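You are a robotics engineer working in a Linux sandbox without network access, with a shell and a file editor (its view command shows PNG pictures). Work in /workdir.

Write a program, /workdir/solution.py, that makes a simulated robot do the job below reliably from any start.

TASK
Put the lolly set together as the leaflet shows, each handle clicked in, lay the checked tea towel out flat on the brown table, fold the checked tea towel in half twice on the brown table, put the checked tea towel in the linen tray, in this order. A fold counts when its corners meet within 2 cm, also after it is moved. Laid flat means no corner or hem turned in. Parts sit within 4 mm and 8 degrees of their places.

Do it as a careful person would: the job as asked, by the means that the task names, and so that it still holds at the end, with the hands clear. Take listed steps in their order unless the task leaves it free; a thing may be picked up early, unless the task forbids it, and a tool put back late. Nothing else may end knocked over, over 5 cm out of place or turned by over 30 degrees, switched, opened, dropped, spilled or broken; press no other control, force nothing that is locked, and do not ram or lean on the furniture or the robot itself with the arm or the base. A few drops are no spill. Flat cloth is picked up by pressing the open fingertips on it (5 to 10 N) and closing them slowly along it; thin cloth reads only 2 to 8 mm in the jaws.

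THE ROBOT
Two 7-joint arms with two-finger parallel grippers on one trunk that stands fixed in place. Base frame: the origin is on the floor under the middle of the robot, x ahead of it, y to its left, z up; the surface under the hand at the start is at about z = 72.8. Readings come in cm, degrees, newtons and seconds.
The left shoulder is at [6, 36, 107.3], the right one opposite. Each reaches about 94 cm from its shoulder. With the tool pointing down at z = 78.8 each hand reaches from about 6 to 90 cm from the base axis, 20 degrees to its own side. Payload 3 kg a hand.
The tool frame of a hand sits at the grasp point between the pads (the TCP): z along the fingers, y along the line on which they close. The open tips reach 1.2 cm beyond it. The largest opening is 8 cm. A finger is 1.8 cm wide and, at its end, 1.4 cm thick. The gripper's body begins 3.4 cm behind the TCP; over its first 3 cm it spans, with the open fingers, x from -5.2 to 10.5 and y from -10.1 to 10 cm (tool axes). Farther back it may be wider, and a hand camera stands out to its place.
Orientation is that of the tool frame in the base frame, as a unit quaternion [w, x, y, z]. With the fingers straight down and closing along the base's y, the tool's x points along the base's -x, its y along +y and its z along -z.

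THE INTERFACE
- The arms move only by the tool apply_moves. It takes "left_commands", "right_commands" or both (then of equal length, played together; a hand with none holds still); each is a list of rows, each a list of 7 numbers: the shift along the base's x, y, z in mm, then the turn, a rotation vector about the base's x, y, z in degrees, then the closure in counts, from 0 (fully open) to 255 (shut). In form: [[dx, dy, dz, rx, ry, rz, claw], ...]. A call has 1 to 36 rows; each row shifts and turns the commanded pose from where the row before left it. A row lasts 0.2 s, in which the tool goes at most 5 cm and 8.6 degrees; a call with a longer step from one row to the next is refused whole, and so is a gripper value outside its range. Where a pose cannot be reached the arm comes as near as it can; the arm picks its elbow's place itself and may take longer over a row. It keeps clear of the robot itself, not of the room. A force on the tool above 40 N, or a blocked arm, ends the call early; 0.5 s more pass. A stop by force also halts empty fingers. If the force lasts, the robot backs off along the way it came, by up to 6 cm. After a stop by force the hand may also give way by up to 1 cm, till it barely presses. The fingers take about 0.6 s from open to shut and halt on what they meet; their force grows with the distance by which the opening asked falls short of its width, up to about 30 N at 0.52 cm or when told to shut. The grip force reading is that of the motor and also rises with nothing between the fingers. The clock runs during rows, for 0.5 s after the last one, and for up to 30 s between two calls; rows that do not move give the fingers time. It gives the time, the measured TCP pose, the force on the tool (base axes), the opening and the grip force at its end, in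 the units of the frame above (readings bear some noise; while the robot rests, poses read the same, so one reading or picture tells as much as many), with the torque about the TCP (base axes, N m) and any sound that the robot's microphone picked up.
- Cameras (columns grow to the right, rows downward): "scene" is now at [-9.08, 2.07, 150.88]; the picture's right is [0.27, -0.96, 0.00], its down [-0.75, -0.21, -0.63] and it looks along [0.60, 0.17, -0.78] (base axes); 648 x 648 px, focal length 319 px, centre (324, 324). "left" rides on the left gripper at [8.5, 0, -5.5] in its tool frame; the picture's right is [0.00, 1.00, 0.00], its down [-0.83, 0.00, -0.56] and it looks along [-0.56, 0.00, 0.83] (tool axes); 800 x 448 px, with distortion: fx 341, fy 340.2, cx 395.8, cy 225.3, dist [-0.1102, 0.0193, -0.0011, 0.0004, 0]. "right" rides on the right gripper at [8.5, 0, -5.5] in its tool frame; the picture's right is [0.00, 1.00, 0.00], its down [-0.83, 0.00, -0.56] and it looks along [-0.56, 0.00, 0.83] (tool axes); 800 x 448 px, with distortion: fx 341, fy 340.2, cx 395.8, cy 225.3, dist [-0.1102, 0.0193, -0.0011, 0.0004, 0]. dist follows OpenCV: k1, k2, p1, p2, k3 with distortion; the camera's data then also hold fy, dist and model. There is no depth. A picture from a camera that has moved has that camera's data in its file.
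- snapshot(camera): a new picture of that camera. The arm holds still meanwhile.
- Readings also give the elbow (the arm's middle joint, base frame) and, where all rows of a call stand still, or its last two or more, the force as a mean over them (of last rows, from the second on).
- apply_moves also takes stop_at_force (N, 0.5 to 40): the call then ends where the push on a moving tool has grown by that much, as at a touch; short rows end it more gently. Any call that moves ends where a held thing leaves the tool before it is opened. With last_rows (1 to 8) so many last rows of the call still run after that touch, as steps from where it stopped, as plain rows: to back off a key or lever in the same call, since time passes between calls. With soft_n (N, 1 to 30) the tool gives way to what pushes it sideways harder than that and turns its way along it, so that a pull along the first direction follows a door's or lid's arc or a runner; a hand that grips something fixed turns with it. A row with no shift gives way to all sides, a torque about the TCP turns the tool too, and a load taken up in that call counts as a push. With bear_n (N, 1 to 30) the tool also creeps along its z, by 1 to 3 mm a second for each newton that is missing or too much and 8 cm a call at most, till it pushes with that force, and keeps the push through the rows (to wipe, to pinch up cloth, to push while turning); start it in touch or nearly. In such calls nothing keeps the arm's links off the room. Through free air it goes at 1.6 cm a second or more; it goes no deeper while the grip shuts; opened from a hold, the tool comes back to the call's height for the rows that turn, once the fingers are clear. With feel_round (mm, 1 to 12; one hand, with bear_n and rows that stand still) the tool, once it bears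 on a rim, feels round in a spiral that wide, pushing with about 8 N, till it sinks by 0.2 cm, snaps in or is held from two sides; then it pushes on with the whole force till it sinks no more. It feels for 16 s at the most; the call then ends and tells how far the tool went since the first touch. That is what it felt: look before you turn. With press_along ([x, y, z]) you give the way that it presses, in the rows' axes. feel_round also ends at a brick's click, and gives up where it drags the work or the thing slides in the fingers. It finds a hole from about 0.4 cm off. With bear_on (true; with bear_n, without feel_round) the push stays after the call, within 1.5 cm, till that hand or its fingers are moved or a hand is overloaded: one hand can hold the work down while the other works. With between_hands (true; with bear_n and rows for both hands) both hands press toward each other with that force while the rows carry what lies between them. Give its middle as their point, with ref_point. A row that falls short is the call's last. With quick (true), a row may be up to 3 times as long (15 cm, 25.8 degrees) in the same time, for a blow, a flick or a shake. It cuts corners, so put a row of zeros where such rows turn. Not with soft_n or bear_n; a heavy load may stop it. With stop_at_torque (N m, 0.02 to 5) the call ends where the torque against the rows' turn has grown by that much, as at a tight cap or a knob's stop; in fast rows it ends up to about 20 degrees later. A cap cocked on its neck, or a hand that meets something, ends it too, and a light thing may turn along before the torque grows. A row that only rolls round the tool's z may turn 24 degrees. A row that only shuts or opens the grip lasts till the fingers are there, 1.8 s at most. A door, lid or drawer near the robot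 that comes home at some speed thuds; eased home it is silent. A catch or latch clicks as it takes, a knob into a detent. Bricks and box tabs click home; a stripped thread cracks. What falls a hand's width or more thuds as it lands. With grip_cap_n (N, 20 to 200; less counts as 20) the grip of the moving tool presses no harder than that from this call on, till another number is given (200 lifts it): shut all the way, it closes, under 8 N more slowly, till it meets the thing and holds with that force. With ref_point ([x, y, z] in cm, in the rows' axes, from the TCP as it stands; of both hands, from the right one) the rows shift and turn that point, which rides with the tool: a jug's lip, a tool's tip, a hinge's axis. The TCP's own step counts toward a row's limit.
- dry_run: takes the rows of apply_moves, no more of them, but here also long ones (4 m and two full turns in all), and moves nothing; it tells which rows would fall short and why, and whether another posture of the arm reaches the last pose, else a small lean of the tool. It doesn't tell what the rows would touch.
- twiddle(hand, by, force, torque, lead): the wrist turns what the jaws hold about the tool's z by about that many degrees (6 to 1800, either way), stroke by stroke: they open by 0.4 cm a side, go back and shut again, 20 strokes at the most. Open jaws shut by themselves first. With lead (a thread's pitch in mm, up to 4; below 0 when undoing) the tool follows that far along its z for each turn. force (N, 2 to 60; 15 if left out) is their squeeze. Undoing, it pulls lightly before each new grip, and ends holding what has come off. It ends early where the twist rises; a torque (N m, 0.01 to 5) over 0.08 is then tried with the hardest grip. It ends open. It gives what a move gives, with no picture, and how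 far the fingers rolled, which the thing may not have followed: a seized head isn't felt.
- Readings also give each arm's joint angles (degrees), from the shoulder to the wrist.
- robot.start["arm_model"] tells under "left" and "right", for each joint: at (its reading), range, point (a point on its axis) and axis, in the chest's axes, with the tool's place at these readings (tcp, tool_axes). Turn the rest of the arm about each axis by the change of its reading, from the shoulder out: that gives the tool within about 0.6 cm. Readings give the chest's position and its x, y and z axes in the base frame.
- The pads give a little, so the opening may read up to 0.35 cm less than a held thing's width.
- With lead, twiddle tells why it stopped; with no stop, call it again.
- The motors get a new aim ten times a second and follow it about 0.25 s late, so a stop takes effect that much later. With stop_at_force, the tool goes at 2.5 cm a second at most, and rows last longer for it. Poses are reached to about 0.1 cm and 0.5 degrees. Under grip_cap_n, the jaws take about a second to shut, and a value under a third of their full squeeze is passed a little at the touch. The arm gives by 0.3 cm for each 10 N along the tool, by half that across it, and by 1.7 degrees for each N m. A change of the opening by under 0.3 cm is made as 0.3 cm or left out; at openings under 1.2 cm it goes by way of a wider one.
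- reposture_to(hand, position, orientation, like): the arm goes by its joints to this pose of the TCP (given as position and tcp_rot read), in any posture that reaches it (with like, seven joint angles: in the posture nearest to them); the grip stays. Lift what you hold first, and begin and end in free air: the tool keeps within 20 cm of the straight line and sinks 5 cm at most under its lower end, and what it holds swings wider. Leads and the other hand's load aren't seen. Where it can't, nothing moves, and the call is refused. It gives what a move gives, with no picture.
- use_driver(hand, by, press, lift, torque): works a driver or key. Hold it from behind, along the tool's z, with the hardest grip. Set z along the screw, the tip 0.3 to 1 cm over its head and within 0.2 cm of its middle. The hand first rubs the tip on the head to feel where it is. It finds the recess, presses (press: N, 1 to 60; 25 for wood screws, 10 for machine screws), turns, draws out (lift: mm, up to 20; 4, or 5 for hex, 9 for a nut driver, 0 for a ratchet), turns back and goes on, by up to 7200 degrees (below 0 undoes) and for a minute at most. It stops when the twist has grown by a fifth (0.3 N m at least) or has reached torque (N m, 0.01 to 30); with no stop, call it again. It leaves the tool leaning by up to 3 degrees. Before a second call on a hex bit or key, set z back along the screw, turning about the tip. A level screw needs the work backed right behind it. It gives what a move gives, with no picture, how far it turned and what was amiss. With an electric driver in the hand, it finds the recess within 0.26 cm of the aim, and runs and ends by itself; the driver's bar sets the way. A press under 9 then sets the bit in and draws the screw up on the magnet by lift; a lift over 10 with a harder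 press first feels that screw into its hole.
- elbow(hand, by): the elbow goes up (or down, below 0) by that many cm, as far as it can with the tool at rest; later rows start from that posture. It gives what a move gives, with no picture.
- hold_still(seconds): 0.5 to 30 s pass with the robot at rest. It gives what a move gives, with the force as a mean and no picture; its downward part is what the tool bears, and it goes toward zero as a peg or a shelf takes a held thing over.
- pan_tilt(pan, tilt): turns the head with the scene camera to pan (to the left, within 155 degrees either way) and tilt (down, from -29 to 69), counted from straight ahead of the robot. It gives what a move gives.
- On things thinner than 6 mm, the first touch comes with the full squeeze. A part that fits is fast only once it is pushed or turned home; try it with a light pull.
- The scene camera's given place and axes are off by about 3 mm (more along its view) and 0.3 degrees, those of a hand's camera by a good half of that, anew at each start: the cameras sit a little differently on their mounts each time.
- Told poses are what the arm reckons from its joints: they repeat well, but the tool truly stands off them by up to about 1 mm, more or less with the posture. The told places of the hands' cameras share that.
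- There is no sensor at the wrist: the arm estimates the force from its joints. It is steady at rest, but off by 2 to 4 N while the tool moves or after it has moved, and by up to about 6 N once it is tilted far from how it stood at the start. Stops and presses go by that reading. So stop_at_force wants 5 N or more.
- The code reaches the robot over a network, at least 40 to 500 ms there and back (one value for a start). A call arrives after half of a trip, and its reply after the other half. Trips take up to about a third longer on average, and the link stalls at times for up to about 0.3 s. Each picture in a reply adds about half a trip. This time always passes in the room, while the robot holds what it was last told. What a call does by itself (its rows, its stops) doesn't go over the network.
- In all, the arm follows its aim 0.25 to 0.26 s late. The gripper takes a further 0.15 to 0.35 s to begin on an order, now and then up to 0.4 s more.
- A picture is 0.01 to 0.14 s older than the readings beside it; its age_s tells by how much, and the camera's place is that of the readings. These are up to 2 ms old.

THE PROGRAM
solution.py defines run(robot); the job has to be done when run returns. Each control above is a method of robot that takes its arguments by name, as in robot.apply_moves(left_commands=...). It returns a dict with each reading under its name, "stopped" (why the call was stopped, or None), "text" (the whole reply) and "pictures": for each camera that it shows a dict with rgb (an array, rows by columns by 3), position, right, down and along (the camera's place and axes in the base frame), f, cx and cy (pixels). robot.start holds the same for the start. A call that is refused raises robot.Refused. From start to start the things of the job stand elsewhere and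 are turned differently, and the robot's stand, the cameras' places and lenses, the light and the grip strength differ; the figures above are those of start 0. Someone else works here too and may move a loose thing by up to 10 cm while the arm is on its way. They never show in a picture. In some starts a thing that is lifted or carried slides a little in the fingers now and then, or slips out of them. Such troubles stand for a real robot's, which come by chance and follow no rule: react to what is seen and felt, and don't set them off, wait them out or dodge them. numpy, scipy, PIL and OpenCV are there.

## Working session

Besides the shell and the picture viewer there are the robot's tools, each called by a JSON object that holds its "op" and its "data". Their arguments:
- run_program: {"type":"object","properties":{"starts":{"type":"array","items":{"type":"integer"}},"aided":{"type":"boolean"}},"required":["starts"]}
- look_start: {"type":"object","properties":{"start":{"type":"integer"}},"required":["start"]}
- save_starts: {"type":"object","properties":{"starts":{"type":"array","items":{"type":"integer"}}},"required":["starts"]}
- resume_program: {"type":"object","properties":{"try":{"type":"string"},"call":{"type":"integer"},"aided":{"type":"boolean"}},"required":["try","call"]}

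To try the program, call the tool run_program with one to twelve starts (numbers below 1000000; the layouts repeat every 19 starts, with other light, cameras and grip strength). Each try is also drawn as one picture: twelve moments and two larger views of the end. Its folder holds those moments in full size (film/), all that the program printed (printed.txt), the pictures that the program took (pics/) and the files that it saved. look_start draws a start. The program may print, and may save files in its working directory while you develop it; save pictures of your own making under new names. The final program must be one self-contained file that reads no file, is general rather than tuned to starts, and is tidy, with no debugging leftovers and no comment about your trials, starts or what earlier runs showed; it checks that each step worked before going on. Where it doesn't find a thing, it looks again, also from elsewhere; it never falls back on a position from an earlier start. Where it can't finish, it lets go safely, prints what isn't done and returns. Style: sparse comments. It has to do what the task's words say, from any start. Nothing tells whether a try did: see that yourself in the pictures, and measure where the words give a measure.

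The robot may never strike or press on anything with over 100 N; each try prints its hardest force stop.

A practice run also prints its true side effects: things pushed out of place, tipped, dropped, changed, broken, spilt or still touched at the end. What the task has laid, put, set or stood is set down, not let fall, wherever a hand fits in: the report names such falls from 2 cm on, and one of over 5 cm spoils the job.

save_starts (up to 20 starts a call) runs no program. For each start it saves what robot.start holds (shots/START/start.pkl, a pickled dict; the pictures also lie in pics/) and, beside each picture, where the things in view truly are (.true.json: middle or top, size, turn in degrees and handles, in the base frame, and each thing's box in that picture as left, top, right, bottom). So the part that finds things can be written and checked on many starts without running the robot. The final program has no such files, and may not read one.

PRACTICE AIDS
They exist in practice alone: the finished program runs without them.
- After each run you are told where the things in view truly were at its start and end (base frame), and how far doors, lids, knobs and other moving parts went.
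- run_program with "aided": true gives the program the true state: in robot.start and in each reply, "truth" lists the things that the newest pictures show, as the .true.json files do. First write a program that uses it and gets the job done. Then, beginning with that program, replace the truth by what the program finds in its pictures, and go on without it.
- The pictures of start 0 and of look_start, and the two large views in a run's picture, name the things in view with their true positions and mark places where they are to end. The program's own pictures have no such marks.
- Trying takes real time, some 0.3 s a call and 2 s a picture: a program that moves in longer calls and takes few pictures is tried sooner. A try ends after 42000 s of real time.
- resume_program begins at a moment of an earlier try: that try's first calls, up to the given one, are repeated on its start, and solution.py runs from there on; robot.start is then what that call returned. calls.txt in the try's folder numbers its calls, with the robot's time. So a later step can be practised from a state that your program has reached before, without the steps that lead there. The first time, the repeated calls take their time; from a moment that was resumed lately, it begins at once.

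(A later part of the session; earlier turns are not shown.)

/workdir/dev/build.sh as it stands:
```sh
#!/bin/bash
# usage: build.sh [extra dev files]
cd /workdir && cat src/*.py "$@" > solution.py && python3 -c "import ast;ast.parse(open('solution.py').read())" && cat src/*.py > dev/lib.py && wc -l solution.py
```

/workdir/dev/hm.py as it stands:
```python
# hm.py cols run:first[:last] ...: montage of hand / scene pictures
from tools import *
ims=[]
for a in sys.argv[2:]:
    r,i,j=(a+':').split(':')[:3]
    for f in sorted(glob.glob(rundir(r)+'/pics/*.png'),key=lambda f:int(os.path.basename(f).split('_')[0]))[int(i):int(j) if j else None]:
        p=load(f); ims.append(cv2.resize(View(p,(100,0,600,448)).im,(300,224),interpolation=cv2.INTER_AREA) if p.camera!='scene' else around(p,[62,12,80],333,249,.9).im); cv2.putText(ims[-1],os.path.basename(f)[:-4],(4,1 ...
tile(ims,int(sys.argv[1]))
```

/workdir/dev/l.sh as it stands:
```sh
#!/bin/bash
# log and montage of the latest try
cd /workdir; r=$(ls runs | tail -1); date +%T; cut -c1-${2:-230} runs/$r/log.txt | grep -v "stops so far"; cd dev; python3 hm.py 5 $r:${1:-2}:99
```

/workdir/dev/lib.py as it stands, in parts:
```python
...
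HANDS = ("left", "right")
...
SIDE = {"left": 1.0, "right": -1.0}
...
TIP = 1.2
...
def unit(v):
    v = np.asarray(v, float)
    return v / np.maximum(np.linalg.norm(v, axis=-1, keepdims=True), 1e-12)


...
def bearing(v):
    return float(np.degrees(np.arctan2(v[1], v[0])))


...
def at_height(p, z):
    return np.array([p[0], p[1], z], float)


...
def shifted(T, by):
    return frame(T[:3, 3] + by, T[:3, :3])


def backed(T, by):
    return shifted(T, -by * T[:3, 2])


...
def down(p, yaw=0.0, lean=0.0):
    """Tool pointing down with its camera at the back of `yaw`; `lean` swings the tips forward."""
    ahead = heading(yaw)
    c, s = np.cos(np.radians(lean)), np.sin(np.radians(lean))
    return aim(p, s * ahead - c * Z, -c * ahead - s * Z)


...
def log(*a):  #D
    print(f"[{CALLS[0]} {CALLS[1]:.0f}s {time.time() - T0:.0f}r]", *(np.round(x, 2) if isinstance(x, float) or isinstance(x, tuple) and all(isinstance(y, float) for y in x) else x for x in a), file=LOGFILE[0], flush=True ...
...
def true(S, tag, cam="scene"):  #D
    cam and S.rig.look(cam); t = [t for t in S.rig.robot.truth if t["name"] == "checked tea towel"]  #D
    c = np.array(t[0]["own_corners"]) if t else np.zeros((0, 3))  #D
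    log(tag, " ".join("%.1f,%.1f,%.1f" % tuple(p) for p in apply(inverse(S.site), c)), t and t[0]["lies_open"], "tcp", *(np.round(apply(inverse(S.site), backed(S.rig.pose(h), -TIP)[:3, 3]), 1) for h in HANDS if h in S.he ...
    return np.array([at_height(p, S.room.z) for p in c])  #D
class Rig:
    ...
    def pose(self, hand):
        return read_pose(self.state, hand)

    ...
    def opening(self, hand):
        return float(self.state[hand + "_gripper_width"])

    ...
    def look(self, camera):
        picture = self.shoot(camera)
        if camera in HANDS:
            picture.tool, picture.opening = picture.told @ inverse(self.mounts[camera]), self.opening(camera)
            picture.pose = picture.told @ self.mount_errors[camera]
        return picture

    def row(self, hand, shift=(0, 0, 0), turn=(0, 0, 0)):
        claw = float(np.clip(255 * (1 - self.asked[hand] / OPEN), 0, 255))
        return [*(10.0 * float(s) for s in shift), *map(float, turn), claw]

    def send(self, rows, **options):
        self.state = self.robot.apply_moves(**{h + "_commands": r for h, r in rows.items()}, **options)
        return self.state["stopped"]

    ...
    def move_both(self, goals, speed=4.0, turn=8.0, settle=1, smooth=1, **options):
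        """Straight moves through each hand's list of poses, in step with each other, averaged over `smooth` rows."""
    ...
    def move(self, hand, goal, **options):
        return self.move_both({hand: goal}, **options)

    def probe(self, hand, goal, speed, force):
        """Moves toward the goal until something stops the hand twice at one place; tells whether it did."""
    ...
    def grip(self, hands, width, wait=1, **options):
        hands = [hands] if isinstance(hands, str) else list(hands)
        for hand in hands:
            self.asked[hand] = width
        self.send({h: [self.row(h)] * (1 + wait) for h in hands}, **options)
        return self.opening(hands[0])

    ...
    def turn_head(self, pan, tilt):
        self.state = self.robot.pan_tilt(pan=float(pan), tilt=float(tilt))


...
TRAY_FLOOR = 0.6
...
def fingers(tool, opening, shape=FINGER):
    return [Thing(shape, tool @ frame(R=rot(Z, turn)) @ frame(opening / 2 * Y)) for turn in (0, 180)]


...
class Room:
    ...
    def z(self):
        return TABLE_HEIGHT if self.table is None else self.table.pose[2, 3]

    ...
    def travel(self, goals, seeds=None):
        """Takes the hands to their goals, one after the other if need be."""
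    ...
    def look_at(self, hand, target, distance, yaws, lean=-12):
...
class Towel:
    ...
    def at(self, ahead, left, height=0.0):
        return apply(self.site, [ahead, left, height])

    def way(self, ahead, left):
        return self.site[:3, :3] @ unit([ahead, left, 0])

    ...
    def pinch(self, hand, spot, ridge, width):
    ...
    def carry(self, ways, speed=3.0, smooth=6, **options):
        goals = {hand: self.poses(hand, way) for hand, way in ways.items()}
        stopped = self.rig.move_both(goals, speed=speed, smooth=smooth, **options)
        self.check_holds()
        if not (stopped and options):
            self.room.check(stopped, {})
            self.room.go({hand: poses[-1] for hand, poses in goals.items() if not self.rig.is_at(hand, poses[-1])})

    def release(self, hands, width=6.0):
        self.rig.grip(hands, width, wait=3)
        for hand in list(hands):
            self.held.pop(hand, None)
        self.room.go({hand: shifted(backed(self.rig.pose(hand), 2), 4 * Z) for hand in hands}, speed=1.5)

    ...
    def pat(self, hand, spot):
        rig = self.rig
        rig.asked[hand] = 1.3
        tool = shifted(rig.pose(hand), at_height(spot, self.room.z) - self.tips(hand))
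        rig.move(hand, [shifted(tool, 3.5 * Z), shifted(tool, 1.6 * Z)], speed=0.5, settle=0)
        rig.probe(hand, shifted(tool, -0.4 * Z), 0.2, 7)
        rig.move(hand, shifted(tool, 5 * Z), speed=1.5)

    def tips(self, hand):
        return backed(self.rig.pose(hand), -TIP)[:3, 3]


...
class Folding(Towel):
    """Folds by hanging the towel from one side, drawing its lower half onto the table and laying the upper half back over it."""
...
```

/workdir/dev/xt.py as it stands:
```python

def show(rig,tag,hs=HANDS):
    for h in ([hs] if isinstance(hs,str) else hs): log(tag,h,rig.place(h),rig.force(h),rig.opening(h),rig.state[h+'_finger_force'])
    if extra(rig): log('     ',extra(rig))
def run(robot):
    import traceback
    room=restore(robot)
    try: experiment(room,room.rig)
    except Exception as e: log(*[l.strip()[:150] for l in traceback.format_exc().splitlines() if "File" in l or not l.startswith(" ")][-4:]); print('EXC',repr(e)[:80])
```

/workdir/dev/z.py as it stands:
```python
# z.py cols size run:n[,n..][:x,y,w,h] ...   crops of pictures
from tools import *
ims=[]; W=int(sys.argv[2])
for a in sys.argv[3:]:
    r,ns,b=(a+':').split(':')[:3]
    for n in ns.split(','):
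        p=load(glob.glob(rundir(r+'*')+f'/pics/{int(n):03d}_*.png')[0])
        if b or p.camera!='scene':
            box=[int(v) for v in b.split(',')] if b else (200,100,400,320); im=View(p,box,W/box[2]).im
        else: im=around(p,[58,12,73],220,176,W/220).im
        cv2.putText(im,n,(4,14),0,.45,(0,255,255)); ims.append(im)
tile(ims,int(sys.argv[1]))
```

View /workdir/dev/a.png

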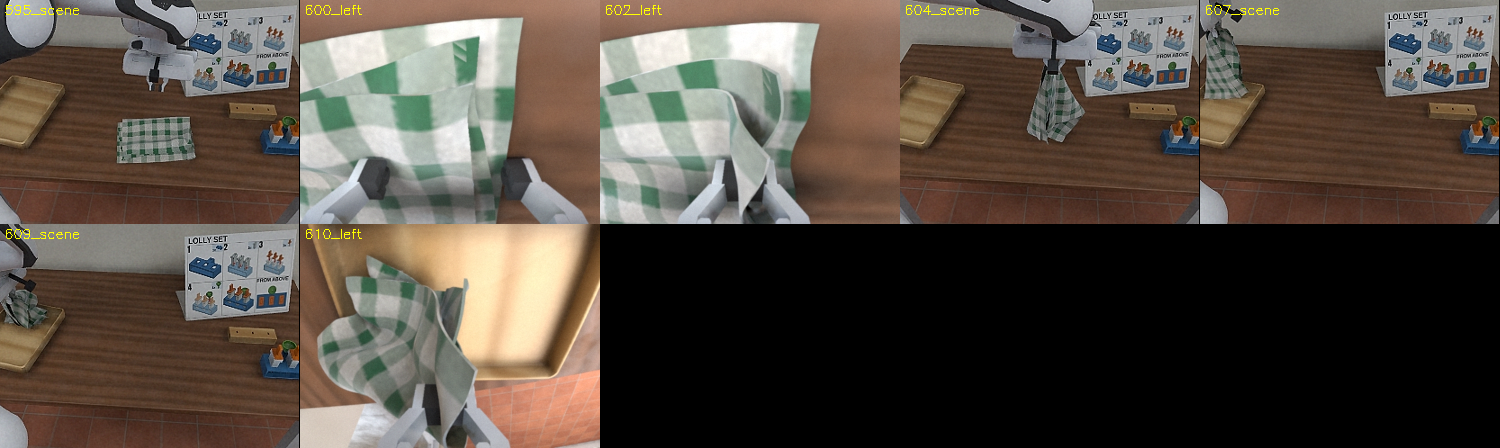

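```bash
cd /workdir/dev; cat > x9.py <<'E'
def experiment(room,rig):
    S=Folding(room); c=true(S,'fold 2'); f=S.way(1,0); l=S.way(0,1); h='left'; r=S.way(1,-1)
    P=c[1]+3.3*r; S.pinch(h,P,r,8.); true(S,'pinched',h)
    S.carry({h:[(P+6*r+14*Z,r)]},speed=1.5); true(S,'lift'); rig.look(h)
    S.carry({h:[(P+12*r+34*Z,r)]},speed=1.5); true(S,'hang')
    t=room.tray.pose; u=t[:3,0]*np.sign(t[:3,0]@f); v=np.cross(Z,u); O=t[:3,3]+TRAY_FLOOR*Z; r=unit(u+v); d=unit(26*u+17.5*v); G=O-10.5*u-6.5*v
    tray=room.tray; room.tray=None
    S.carry({h:[(G+22*d+35*Z,r),(G+27*d+29*Z,r)]},speed=1.5,turn=4); rig.turn_head(35,50); true(S,'over')
    S.carry({h:[(G+14*d+15*Z,r)]},speed=1.2,smooth=2); true(S,'half'); rig.look(h)
    S.carry({h:[(G+1.0*Z,r)]},speed=1.2,smooth=2); true(S,'down',h)
    S.release([h],4); true(S,'released',h); S.pat(h,G); room.look_at(h,O,30,[0]); true(S,'end',None)
E
./build.sh /tmp/ctx.py dev/xt.py dev/x9.py
```

```text
2239 solution.py
```

{"op": "resume_program", "data": {"try": "045_start13", "call": 529, "aided": true}}

```text
start 13: the program ran to its end; ended at 1184 s after 34 calls; force stops 0; side effects: none; picture: runs/048_start13/film.png
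truly, at the start (base frame, cm): lolly stand middle [63.2, -24.7, 75.1], turned -84.0 degrees; filling funnel middle [46.2, -9.8, 75.7], turned -95.0 degrees; lolly mould middle [55.9, -9.8, 76.6], turned -90.0 degrees; lolly mould middle [51.9, -18.6, 76.6], turned -96.0 degrees; lolly mould middle [50.9, -37.4, 76.6], turned -78.0 degrees; lolly handle middle [54.1, 0.1, 74.6], turned 65.0 degrees; lolly handle middle [62.6, -42.0, 74.6], turned 114.0 degrees; lolly handle middle [68.7, -7.9, 74.6], turned 146.0 degrees; checked tea towel middle [65.1, 17.1, 75.1], its own corners [[56.9, 12.7, 73.1], [64.3, 4.2, 74.3], [75.3, 28.1, 73.1], [60.7, 28.8, 73.2]], 25% lying open; brown table top [74.2, 15.3, 73.0], turned -84.0 degrees; tray top [60.6, 60.0, 73.6], turned -95.0 degrees; drying block middle [75.0, -23.3, 74.5], turned -84.0 degrees; lolly set leaflet middle [95.6, -16.6, 86.2], turned -72.0 degrees
truly, at the end (base frame, cm): lolly stand middle [62.9, -34.7, 75.1], turned -84.0 degrees; filling funnel middle [66.6, -34.2, 77.3], turned -95.0 degrees; lolly mould middle [62.0, -40.4, 77.4], turned -84.0 degrees; lolly mould middle [60.6, -29.2, 77.4], turned -84.0 degrees; lolly mould middle [61.3, -34.8, 77.4], turned -84.0 degrees; lolly handle middle [60.6, -29.2, 80.3], turned 96.0 degrees; lolly handle middle [62.0, -40.4, 80.3], turned 96.0 degrees; lolly handle middle [61.3, -34.8, 80.3], turned 96.0 degrees; checked tea towel middle [60.4, 62.7, 75.8], its own corners [[49.8, 51.9, 73.9], [50.4, 51.5, 73.7], [50.4, 53.7, 73.7], [50.0, 54.0, 74.4]], 20% lying open; brown table top [74.2, 15.3, 73.0], turned -84.0 degrees; tray top [60.6, 60.0, 73.6], turned -95.0 degrees; linen tray middle [60.6, 60.0, 74.7], turned -95.0 degrees
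```

```bash
cd /workdir/dev; ./l.sh 3
```

```text
05:22:04
[4 1118s 4r] fold 2 -13.9,7.7,0.7 -14.4,9.3,-0.0 -12.6,8.4,-0.0 -12.1,7.8,0.7 0.27 tcp
[10 1137s 46r] pinch left [47.06 17.52 73.14] 8.0 touch 0.06 lean 0 0.44 25.6
[11 1137s 47r] pinched -14.0,6.9,3.4 -14.2,8.1,2.1 -12.6,7.5,1.8 -12.5,7.3,4.2 0.23 tcp [-12.1   7.    0.8]
[13 1142s 69r] lift -9.8,2.6,16.8 -10.0,3.8,15.3 -8.4,3.4,15.0 -8.3,3.0,17.5 0.14 tcp [-7.9  2.8 14. ]
[16 1147s 94r] hang -5.5,-1.5,36.9 -5.8,-0.3,35.3 -4.3,-0.9,35.1 -4.0,-1.3,37.5 0.1 tcp [-3.7 -1.4 34. ]
[20 1160s 157r] over 19.6,53.1,32.4 17.8,53.5,30.8 19.0,54.5,30.7 20.0,55.1,33.5 0.09 tcp [19.6 54.9 29.7]
[22 1164s 179r] half 7.5,48.1,18.8 5.9,48.4,16.7 7.1,49.5,16.7 8.0,49.9,19.5 0.12 tcp [ 7.6 49.9 15.6]
[25 1169s 201r] down -5.4,42.4,4.2 -7.0,42.9,2.7 -5.9,44.0,2.7 -5.4,44.3,5.3 0.18 tcp [-5.3 44.4  1.6]
[28 1173s 213r] released -4.9,43.0,9.7 -5.3,41.4,0.6 -5.1,42.8,0.6 -4.7,44.2,8.1 0.19 tcp
[34 1184s 235r] end -5.8,40.9,0.8 -5.2,40.4,0.6 -5.0,42.6,0.6 -5.4,43.0,1.3 0.2 tcp
```

View /workdir/dev/a.png

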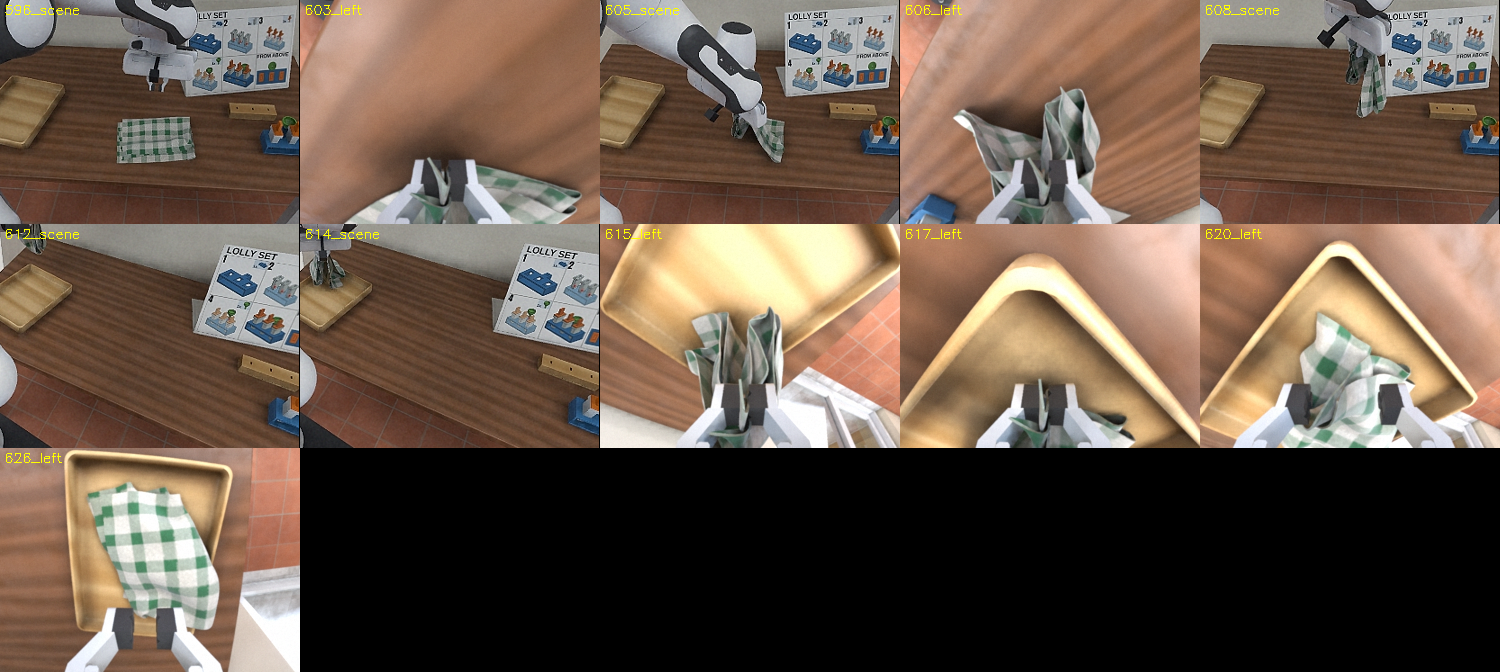

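```bash
cd /workdir/dev; cat > x9.py <<'E'
def experiment(room,rig):
    S=Folding(room); f=S.way(1,0); l=S.way(0,1); h='left'; S.held[h]=0; rig.asked[h]=0; rig.turn_head(45,55); true(S,'hang')
    t=room.tray.pose; u=t[:3,0]*np.sign(t[:3,0]@f); v=np.cross(Z,u); O=t[:3,3]; r=-unit(u+v); C=O-15.5*u-11.5*v; G=O+11*u+7*v; d=unit(G-C)
    tray=room.tray; room.tray=None
    S.carry({h:[(C-16*d+34*Z,r)]},speed=1.5,turn=4); true(S,'before')
    S.carry({h:[(C-13*d+20*Z,r),(C-6*d+9*Z,r),(C+5.5*Z,r)]},speed=1.2,smooth=2); true(S,'corner')
    S.carry({h:[(C+14*d+4*Z,r)]},speed=1.2,smooth=2); true(S,'half')
    S.carry({h:[(G+1.3*Z,r)]},speed=1.2,smooth=2); true(S,'down'); rig.look(h)
    S.release([h],6); true(S,'released',h); S.pat(h,G); true(S,'patted',h); room.look_at(h,O+4*u,30,[0]); true(S,'end',None)
E
./build.sh /tmp/ctx.py dev/xt.py dev/x9.py; cat hm.py
```

```text
2237 solution.py
# hm.py cols run:first[:last] ...: montage of hand / scene pictures
from tools import *
ims=[]
for a in sys.argv[2:]:
    r,i,j=(a+':').split(':')[:3]
    for f in sorted(glob.glob(rundir(r)+'/pics/*.png'),key=lambda f:int(os.path.basename(f).split('_')[0]))[int(i):int(j) if j else None]:
        p=load(f); ims.append(cv2.resize(View(p,(100,0,600,448)).im,(300,224),interpolation=cv2.INTER_AREA) if p.camera!='scene' else around(p,[62,12,80],333,249,.9).im); cv2.putText(ims[-1],os.path.basename(f)[:-4],(4,14),0,.45,(0,255,255))
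tile(ims,int(sys.argv[1]))
```

{"op": "resume_program", "data": {"try": "048_start13", "call": 545, "aided": true}}

```text
start 13: the program ran to its end; ended at 1194 s after 25 calls; force stops 0; side effects: none; picture: runs/049_start13/film.png
truly, at the start (base frame, cm): lolly stand middle [63.2, -24.7, 75.1], turned -84.0 degrees; filling funnel middle [46.2, -9.8, 75.7], turned -95.0 degrees; lolly mould middle [55.9, -9.8, 76.6], turned -90.0 degrees; lolly mould middle [51.9, -18.6, 76.6], turned -96.0 degrees; lolly mould middle [50.9, -37.4, 76.6], turned -78.0 degrees; lolly handle middle [54.1, 0.1, 74.6], turned 65.0 degrees; lolly handle middle [62.6, -42.0, 74.6], turned 114.0 degrees; lolly handle middle [68.7, -7.9, 74.6], turned 146.0 degrees; checked tea towel middle [65.1, 17.1, 75.1], its own corners [[56.9, 12.7, 73.1], [64.3, 4.2, 74.3], [75.3, 28.1, 73.1], [60.7, 28.8, 73.2]], 25% lying open; brown table top [74.2, 15.3, 73.0], turned -84.0 degrees; tray top [60.6, 60.0, 73.6], turned -95.0 degrees; drying block middle [75.0, -23.3, 74.5], turned -84.0 degrees; lolly set leaflet middle [95.6, -16.6, 86.2], turned -72.0 degrees
truly, at the end (base frame, cm): lolly stand middle [62.9, -34.7, 75.1], turned -84.0 degrees; filling funnel middle [66.6, -34.2, 77.3], turned -95.0 degrees; lolly mould middle [62.0, -40.4, 77.4], turned -84.0 degrees; lolly mould middle [60.6, -29.2, 77.4], turned -84.0 degrees; lolly mould middle [61.3, -34.8, 77.4], turned -84.0 degrees; lolly handle middle [60.6, -29.2, 80.3], turned 96.0 degrees; lolly handle middle [62.0, -40.4, 80.3], turned 96.0 degrees; lolly handle middle [61.3, -34.8, 80.3], turned 96.0 degrees; checked tea towel middle [59.4, 59.4, 75.8], its own corners [[71.1,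 70.8, 74.7], [71.2, 70.5, 73.7], [71.7, 67.4, 73.9], [55.6, 65.3, 78.2]], 23% lying open; brown table top [74.2, 15.3, 73.0], turned -84.0 degrees; tray top [70.5, 66.6, 73.6], turned -93.0 degrees; linen tray middle [70.5, 66.6, 74.7], turned -93.0 degrees
```

```bash
cd /workdir/dev; sed -i 's/\[58,12,73\]/eval(os.environ.get("AT","[58,12,73]"))/; s/\[58,12,80\]/eval(os.environ.get("AT","[58,12,80]"))/' hm.py; AT=[52,50,75] ./l.sh 3
```

```text
05:27:50
[5 1150s 111r] hang -5.5,-1.5,36.9 -5.8,-0.3,35.3 -4.3,-0.9,35.1 -4.0,-1.3,37.5 0.1 tcp [-3.7 -1.5 34. ]
[7 1158s 143r] before -25.3,35.3,37.2 -24.4,36.1,35.3 -25.2,34.5,35.0 -28.3,35.3,36.6 0.09 tcp [-25.8  34.1  34. ]
[9 1165s 167r] corner -10.8,41.6,7.5 -9.7,42.5,6.9 -10.5,40.9,6.6 -25.7,43.3,-2.2 0.15 tcp [-11.2  40.6   5.6]
[11 1169s 181r] half 1.9,47.0,6.0 3.0,48.1,5.3 2.2,46.5,5.1 -16.2,47.5,5.4 0.2 tcp [ 1.6 46.1  4. ]
[13 1173s 202r] down 18.5,54.6,3.3 19.8,55.5,2.7 19.0,53.9,2.4 1.6,53.6,5.5 0.21 tcp [18.3 53.5  1.3]
[17 1178s 217r] released 17.4,56.9,2.0 18.8,56.7,1.5 17.2,54.1,2.0 1.5,53.6,5.1 0.23 tcp
[22 1186s 236r] patted 17.4,57.5,1.6 17.4,57.2,0.6 17.6,54.0,0.8 1.4,53.6,5.1 0.23 tcp
[25 1193s 241r] end 17.4,57.5,1.6 17.4,57.2,0.6 17.6,54.0,0.8 1.4,53.6,5.1 0.23 tcp
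```

View /workdir/dev/a.png

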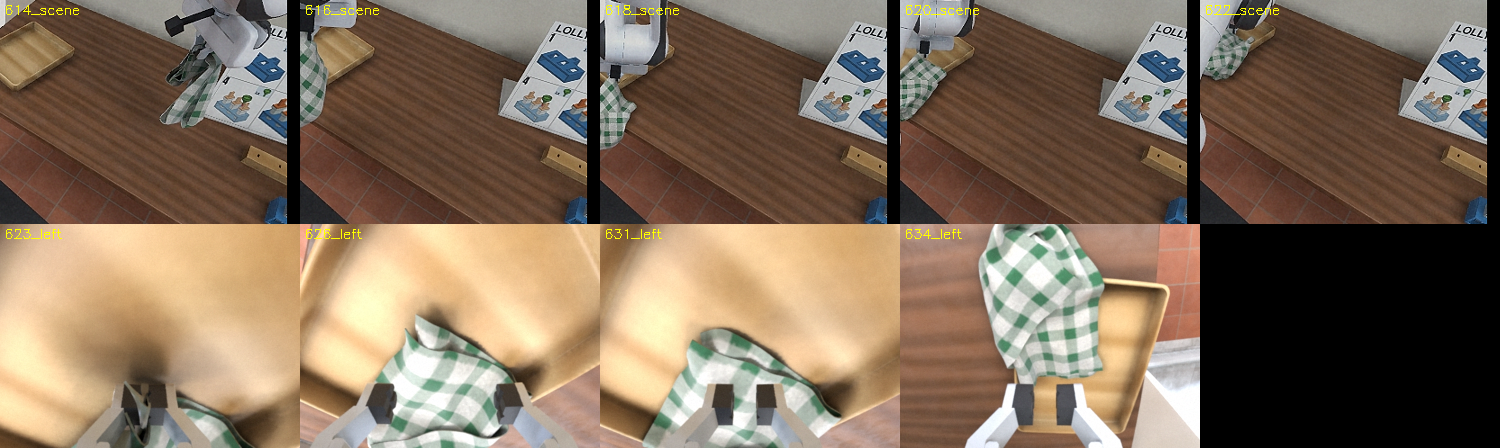

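```bash
cd /workdir/dev; cat > x9.py <<'E'
def experiment(room,rig):
    S=Folding(room); K={'left':1,'right':2}; r={h:S.way(1,-SIDE[h]) for h in HANDS}
    def C(cam='scene'):
        rig.look(cam); return np.array([t for t in rig.robot.truth if t["name"] == "checked tea towel"][0]['own_corners'])
    def tool(h,p,lean,skew=0):
        T=backed(down(p,bearing(r[h])+skew*SIDE[h],lean),TIP); return shifted(T,(p[2]-fingers(T,1)[0].lowest)*Z)
    def E(lean,skew,*stops): return {h:[tool(h,S.at(a,SIDE[h]*24.8,z),lean,skew) for a,z in stops] for h in HANDS}
    def pat(P):
        rig.asked={h:1.3 for h in HANDS}; rig.move_both({h:[tool(h,P[h]+z*Z,0) for z in (4,1)] for h in HANDS},speed=.8)
        for h in HANDS: rig.probe(h,tool(h,P[h]-.5*Z,0),.2,7)
        rig.move_both({h:tool(h,P[h]+4*Z,0) for h in HANDS},speed=1.5)
    c=C(); P={h:at_height(c[K[h]]+1.5*r[h],room.z) for h in HANDS}; room.travel({h:tool(h,P[h]+5*Z,0) for h in HANDS}); pat(P)
    for depth,l0,l1,k0,k1 in PLAN:
        c=C(); P={h:at_height(c[K[h]]+depth*r[h],room.z) for h in HANDS}; w=min(2*depth+3.2,8)
        rig.asked={h:w for h in HANDS}; rig.move_both({h:[tool(h,P[h]+z*Z,l0,k0) for z in (4,.6)] for h in HANDS},speed=.8)
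        for h in HANDS:
            rig.probe(h,tool(h,P[h]-.6*Z,l0,k0),.16,6); rows=[rig.row(h)]
            for rig.asked[h] in np.linspace(w,0,int(w/.6)+2)[1:]: rows.append(rig.row(h))
            if rig.send({h:rows+rows[-1:]},bear_n=4,press_along=[0,0,-1]): log('spike')
            rig.move(h,shifted(rig.pose(h),.8*Z))
        C('left'); C('right'); o=[rig.opening(h) for h in HANDS]
        if min(o)<.06:
            log((depth,l0,l1,k0,k1),'miss',o); rig.grip(HANDS,5,wait=3); rig.move_both({h:shifted(rig.pose(h),4*Z) for h in HANDS}); pat(P); continue
        rig.move_both(E(l1,k1,(-10,10),(21,38),(21,37)),speed=2.5,smooth=4)
        rig.move_both(E(l1,k1,(23,36),(16,30),(-8,6),(-14,.8)),speed=1.6,smooth=4); c1=C(); P={h:at_height(S.tips(h),room.z) for h in HANDS}
        rig.grip(HANDS,5,wait=3); rig.move_both({h:tool(h,P[h]+4.5*Z,l1/2,k1) for h in HANDS},speed=1.5); C('left'); c2=C('right'); pat(P); c3=C()
        for h,x in zip(HANDS,o):
            off=lambda p:'%5.1f,%4.1f'%((P[h]-p)@S.way(1,0),(p-P[h])@S.way(0,SIDE[h]))
            log((depth,l0,l1,k0,k1),h[0],x,'held',off(c1[K[h]]),'open',off(c2[K[h]]),'pat',off(c3[K[h]]),'far',off(c3[3*K[h]-3]),'z %.1f'%(c3[K[h]][2]-room.z))
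PLAN=[(1.6,0,0,0,0),(1.2,24,-20,0,0),(1.6,0,-35,0,0),(2.6,0,0,0,0),(1.2,24,0,0,0),(1.6,0,0,0,0),(1.2,24,-20,0,0),(1.6,0,-35,0,0),(1.6,-24,-24,0,0)]
E
./build.sh /tmp/ctx.py dev/xt.py dev/x9.py; cat > zh.sh <<'E'
#!/bin/bash
# zh.sh count cols size box : last hand pictures of the latest run
cd /workdir/dev; r=$(ls ../runs | tail -1); python3 z.py $2 $3 $r:$(ls ../runs/$r/pics/ | grep -E "(left|right).png" | cut -d_ -f1 | sort -n | tail -$1 | paste -sd,):$4
E
chmod +x zh.sh
```

```text
2258 solution.py
```

{"op": "resume_program", "data": {"try": "035_start13", "call": 403, "aided": true}}

```text
start 13: the program ran to its end; ended at 1436 s after 274 calls; force stops 9, the hardest at 57 N; side effects: du towel is still touched; picture: runs/050_start13/film.png
truly, at the start (base frame, cm): lolly stand middle [63.2, -24.7, 75.1], turned -84.0 degrees; filling funnel middle [46.2, -9.8, 75.7], turned -95.0 degrees; lolly mould middle [55.9, -9.8, 76.6], turned -90.0 degrees; lolly mould middle [51.9, -18.6, 76.6], turned -96.0 degrees; lolly mould middle [50.9, -37.4, 76.6], turned -78.0 degrees; lolly handle middle [54.1, 0.1, 74.6], turned 65.0 degrees; lolly handle middle [62.6, -42.0, 74.6], turned 114.0 degrees; lolly handle middle [68.7, -7.9, 74.6], turned 146.0 degrees; checked tea towel middle [65.1, 17.1, 75.1], its own corners [[56.9, 12.7, 73.1], [64.3, 4.2, 74.3], [75.3, 28.1, 73.1], [60.7, 28.8, 73.2]], 25% lying open; brown table top [74.2, 15.3, 73.0], turned -84.0 degrees; tray top [60.6, 60.0, 73.6], turned -95.0 degrees; drying block middle [75.0, -23.3, 74.5], turned -84.0 degrees; lolly set leaflet middle [95.6, -16.6, 86.2], turned -72.0 degrees
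truly, at the end (base frame, cm): lolly stand middle [62.9, -34.7, 75.1], turned -84.0 degrees; filling funnel middle [66.6, -34.2, 77.3], turned -95.0 degrees; lolly mould middle [62.0, -40.4, 77.4], turned -84.0 degrees; lolly mould middle [60.6, -29.2, 77.4], turned -84.0 degrees; lolly mould middle [61.3, -34.8, 77.4], turned -84.0 degrees; lolly handle middle [60.6, -29.2, 80.3], turned 96.0 degrees; lolly handle middle [62.0, -40.4, 80.3], turned 96.0 degrees; lolly handle middle [61.3, -34.8, 80.3], turned 96.0 degrees; checked tea towel middle [68.1, -4.9, 74.0], its own corners [[64.7, 7.7, 73.1], [68.3, -5.5, 73.2], [63.4, -7.7, 74.5], [82.9, -12.2, 73.6]], 32% lying open; brown table top [74.2, 15.3, 73.0], turned -84.0 degrees; drying block middle [74.9, -23.9, 74.5], turned -84.0 degrees; lolly set leaflet middle [95.6, -16.6, 86.2], turned -72.0 degrees
```

```bash
cd /workdir/dev; ./l.sh 98 2>/dev/null| sed 's/^\[[^]]*\] //'; ./zh.sh 36 8 188 270,210,260,238
```

```text
05:52:22
spike
(1.6, 0, 0, 0, 0) l 0.18 held  -0.1,-0.0 open  -1.9,-4.3 pat  -1.9,-4.3 far -19.5, 1.5 z 2.5
(1.6, 0, 0, 0, 0) r 0.21 held  -0.1,-0.2 open  -4.9,-0.3 pat  -4.9,-0.3 far -20.4, 0.3 z 0.1
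(1.2, 24, -20, 0, 0) l 0.26 held  -1.4,-2.5 open  -0.7,-5.2 pat   1.2,-5.2 far -16.3, 8.1 z 2.9
(1.2, 24, -20, 0, 0) r 0.23 held   0.4, 0.3 open   0.0,-0.4 pat  -0.3,-0.2 far -23.7,-9.0 z 1.0
(1.6, 0, -35, 0, 0) miss [0.36, 0.0]
(2.6, 0, 0, 0, 0) l 0.31 held   0.8, 0.6 open   2.5, 0.8 pat   2.4,-0.1 far  -7.0, 0.6 z 1.2
(2.6, 0, 0, 0, 0) r 0.29 held   0.5, 0.6 open  -4.3,-37.0 pat  -4.3,-37.0 far -16.6,-10.6 z 0.6
spike
(1.2, 24, 0, 0, 0) l 0.49 held -18.7,-45.2 open -18.8,-45.2 pat -18.8,-45.2 far -15.8,-31.6 z 0.1
(1.2, 24, 0, 0, 0) r 0.26 held -10.8,-1.6 open -10.4,-1.4 pat -10.2,-1.5 far -34.0, 0.1 z 1.3
(1.6, 0, 0, 0, 0) miss [0.0, 0.0]
(1.2, 24, -20, 0, 0) miss [0.21, 0.0]
(1.6, 0, -35, 0, 0) miss [0.23, 0.0]
(1.6, -24, -24, 0, 0) miss [0.23, 0.0]
```

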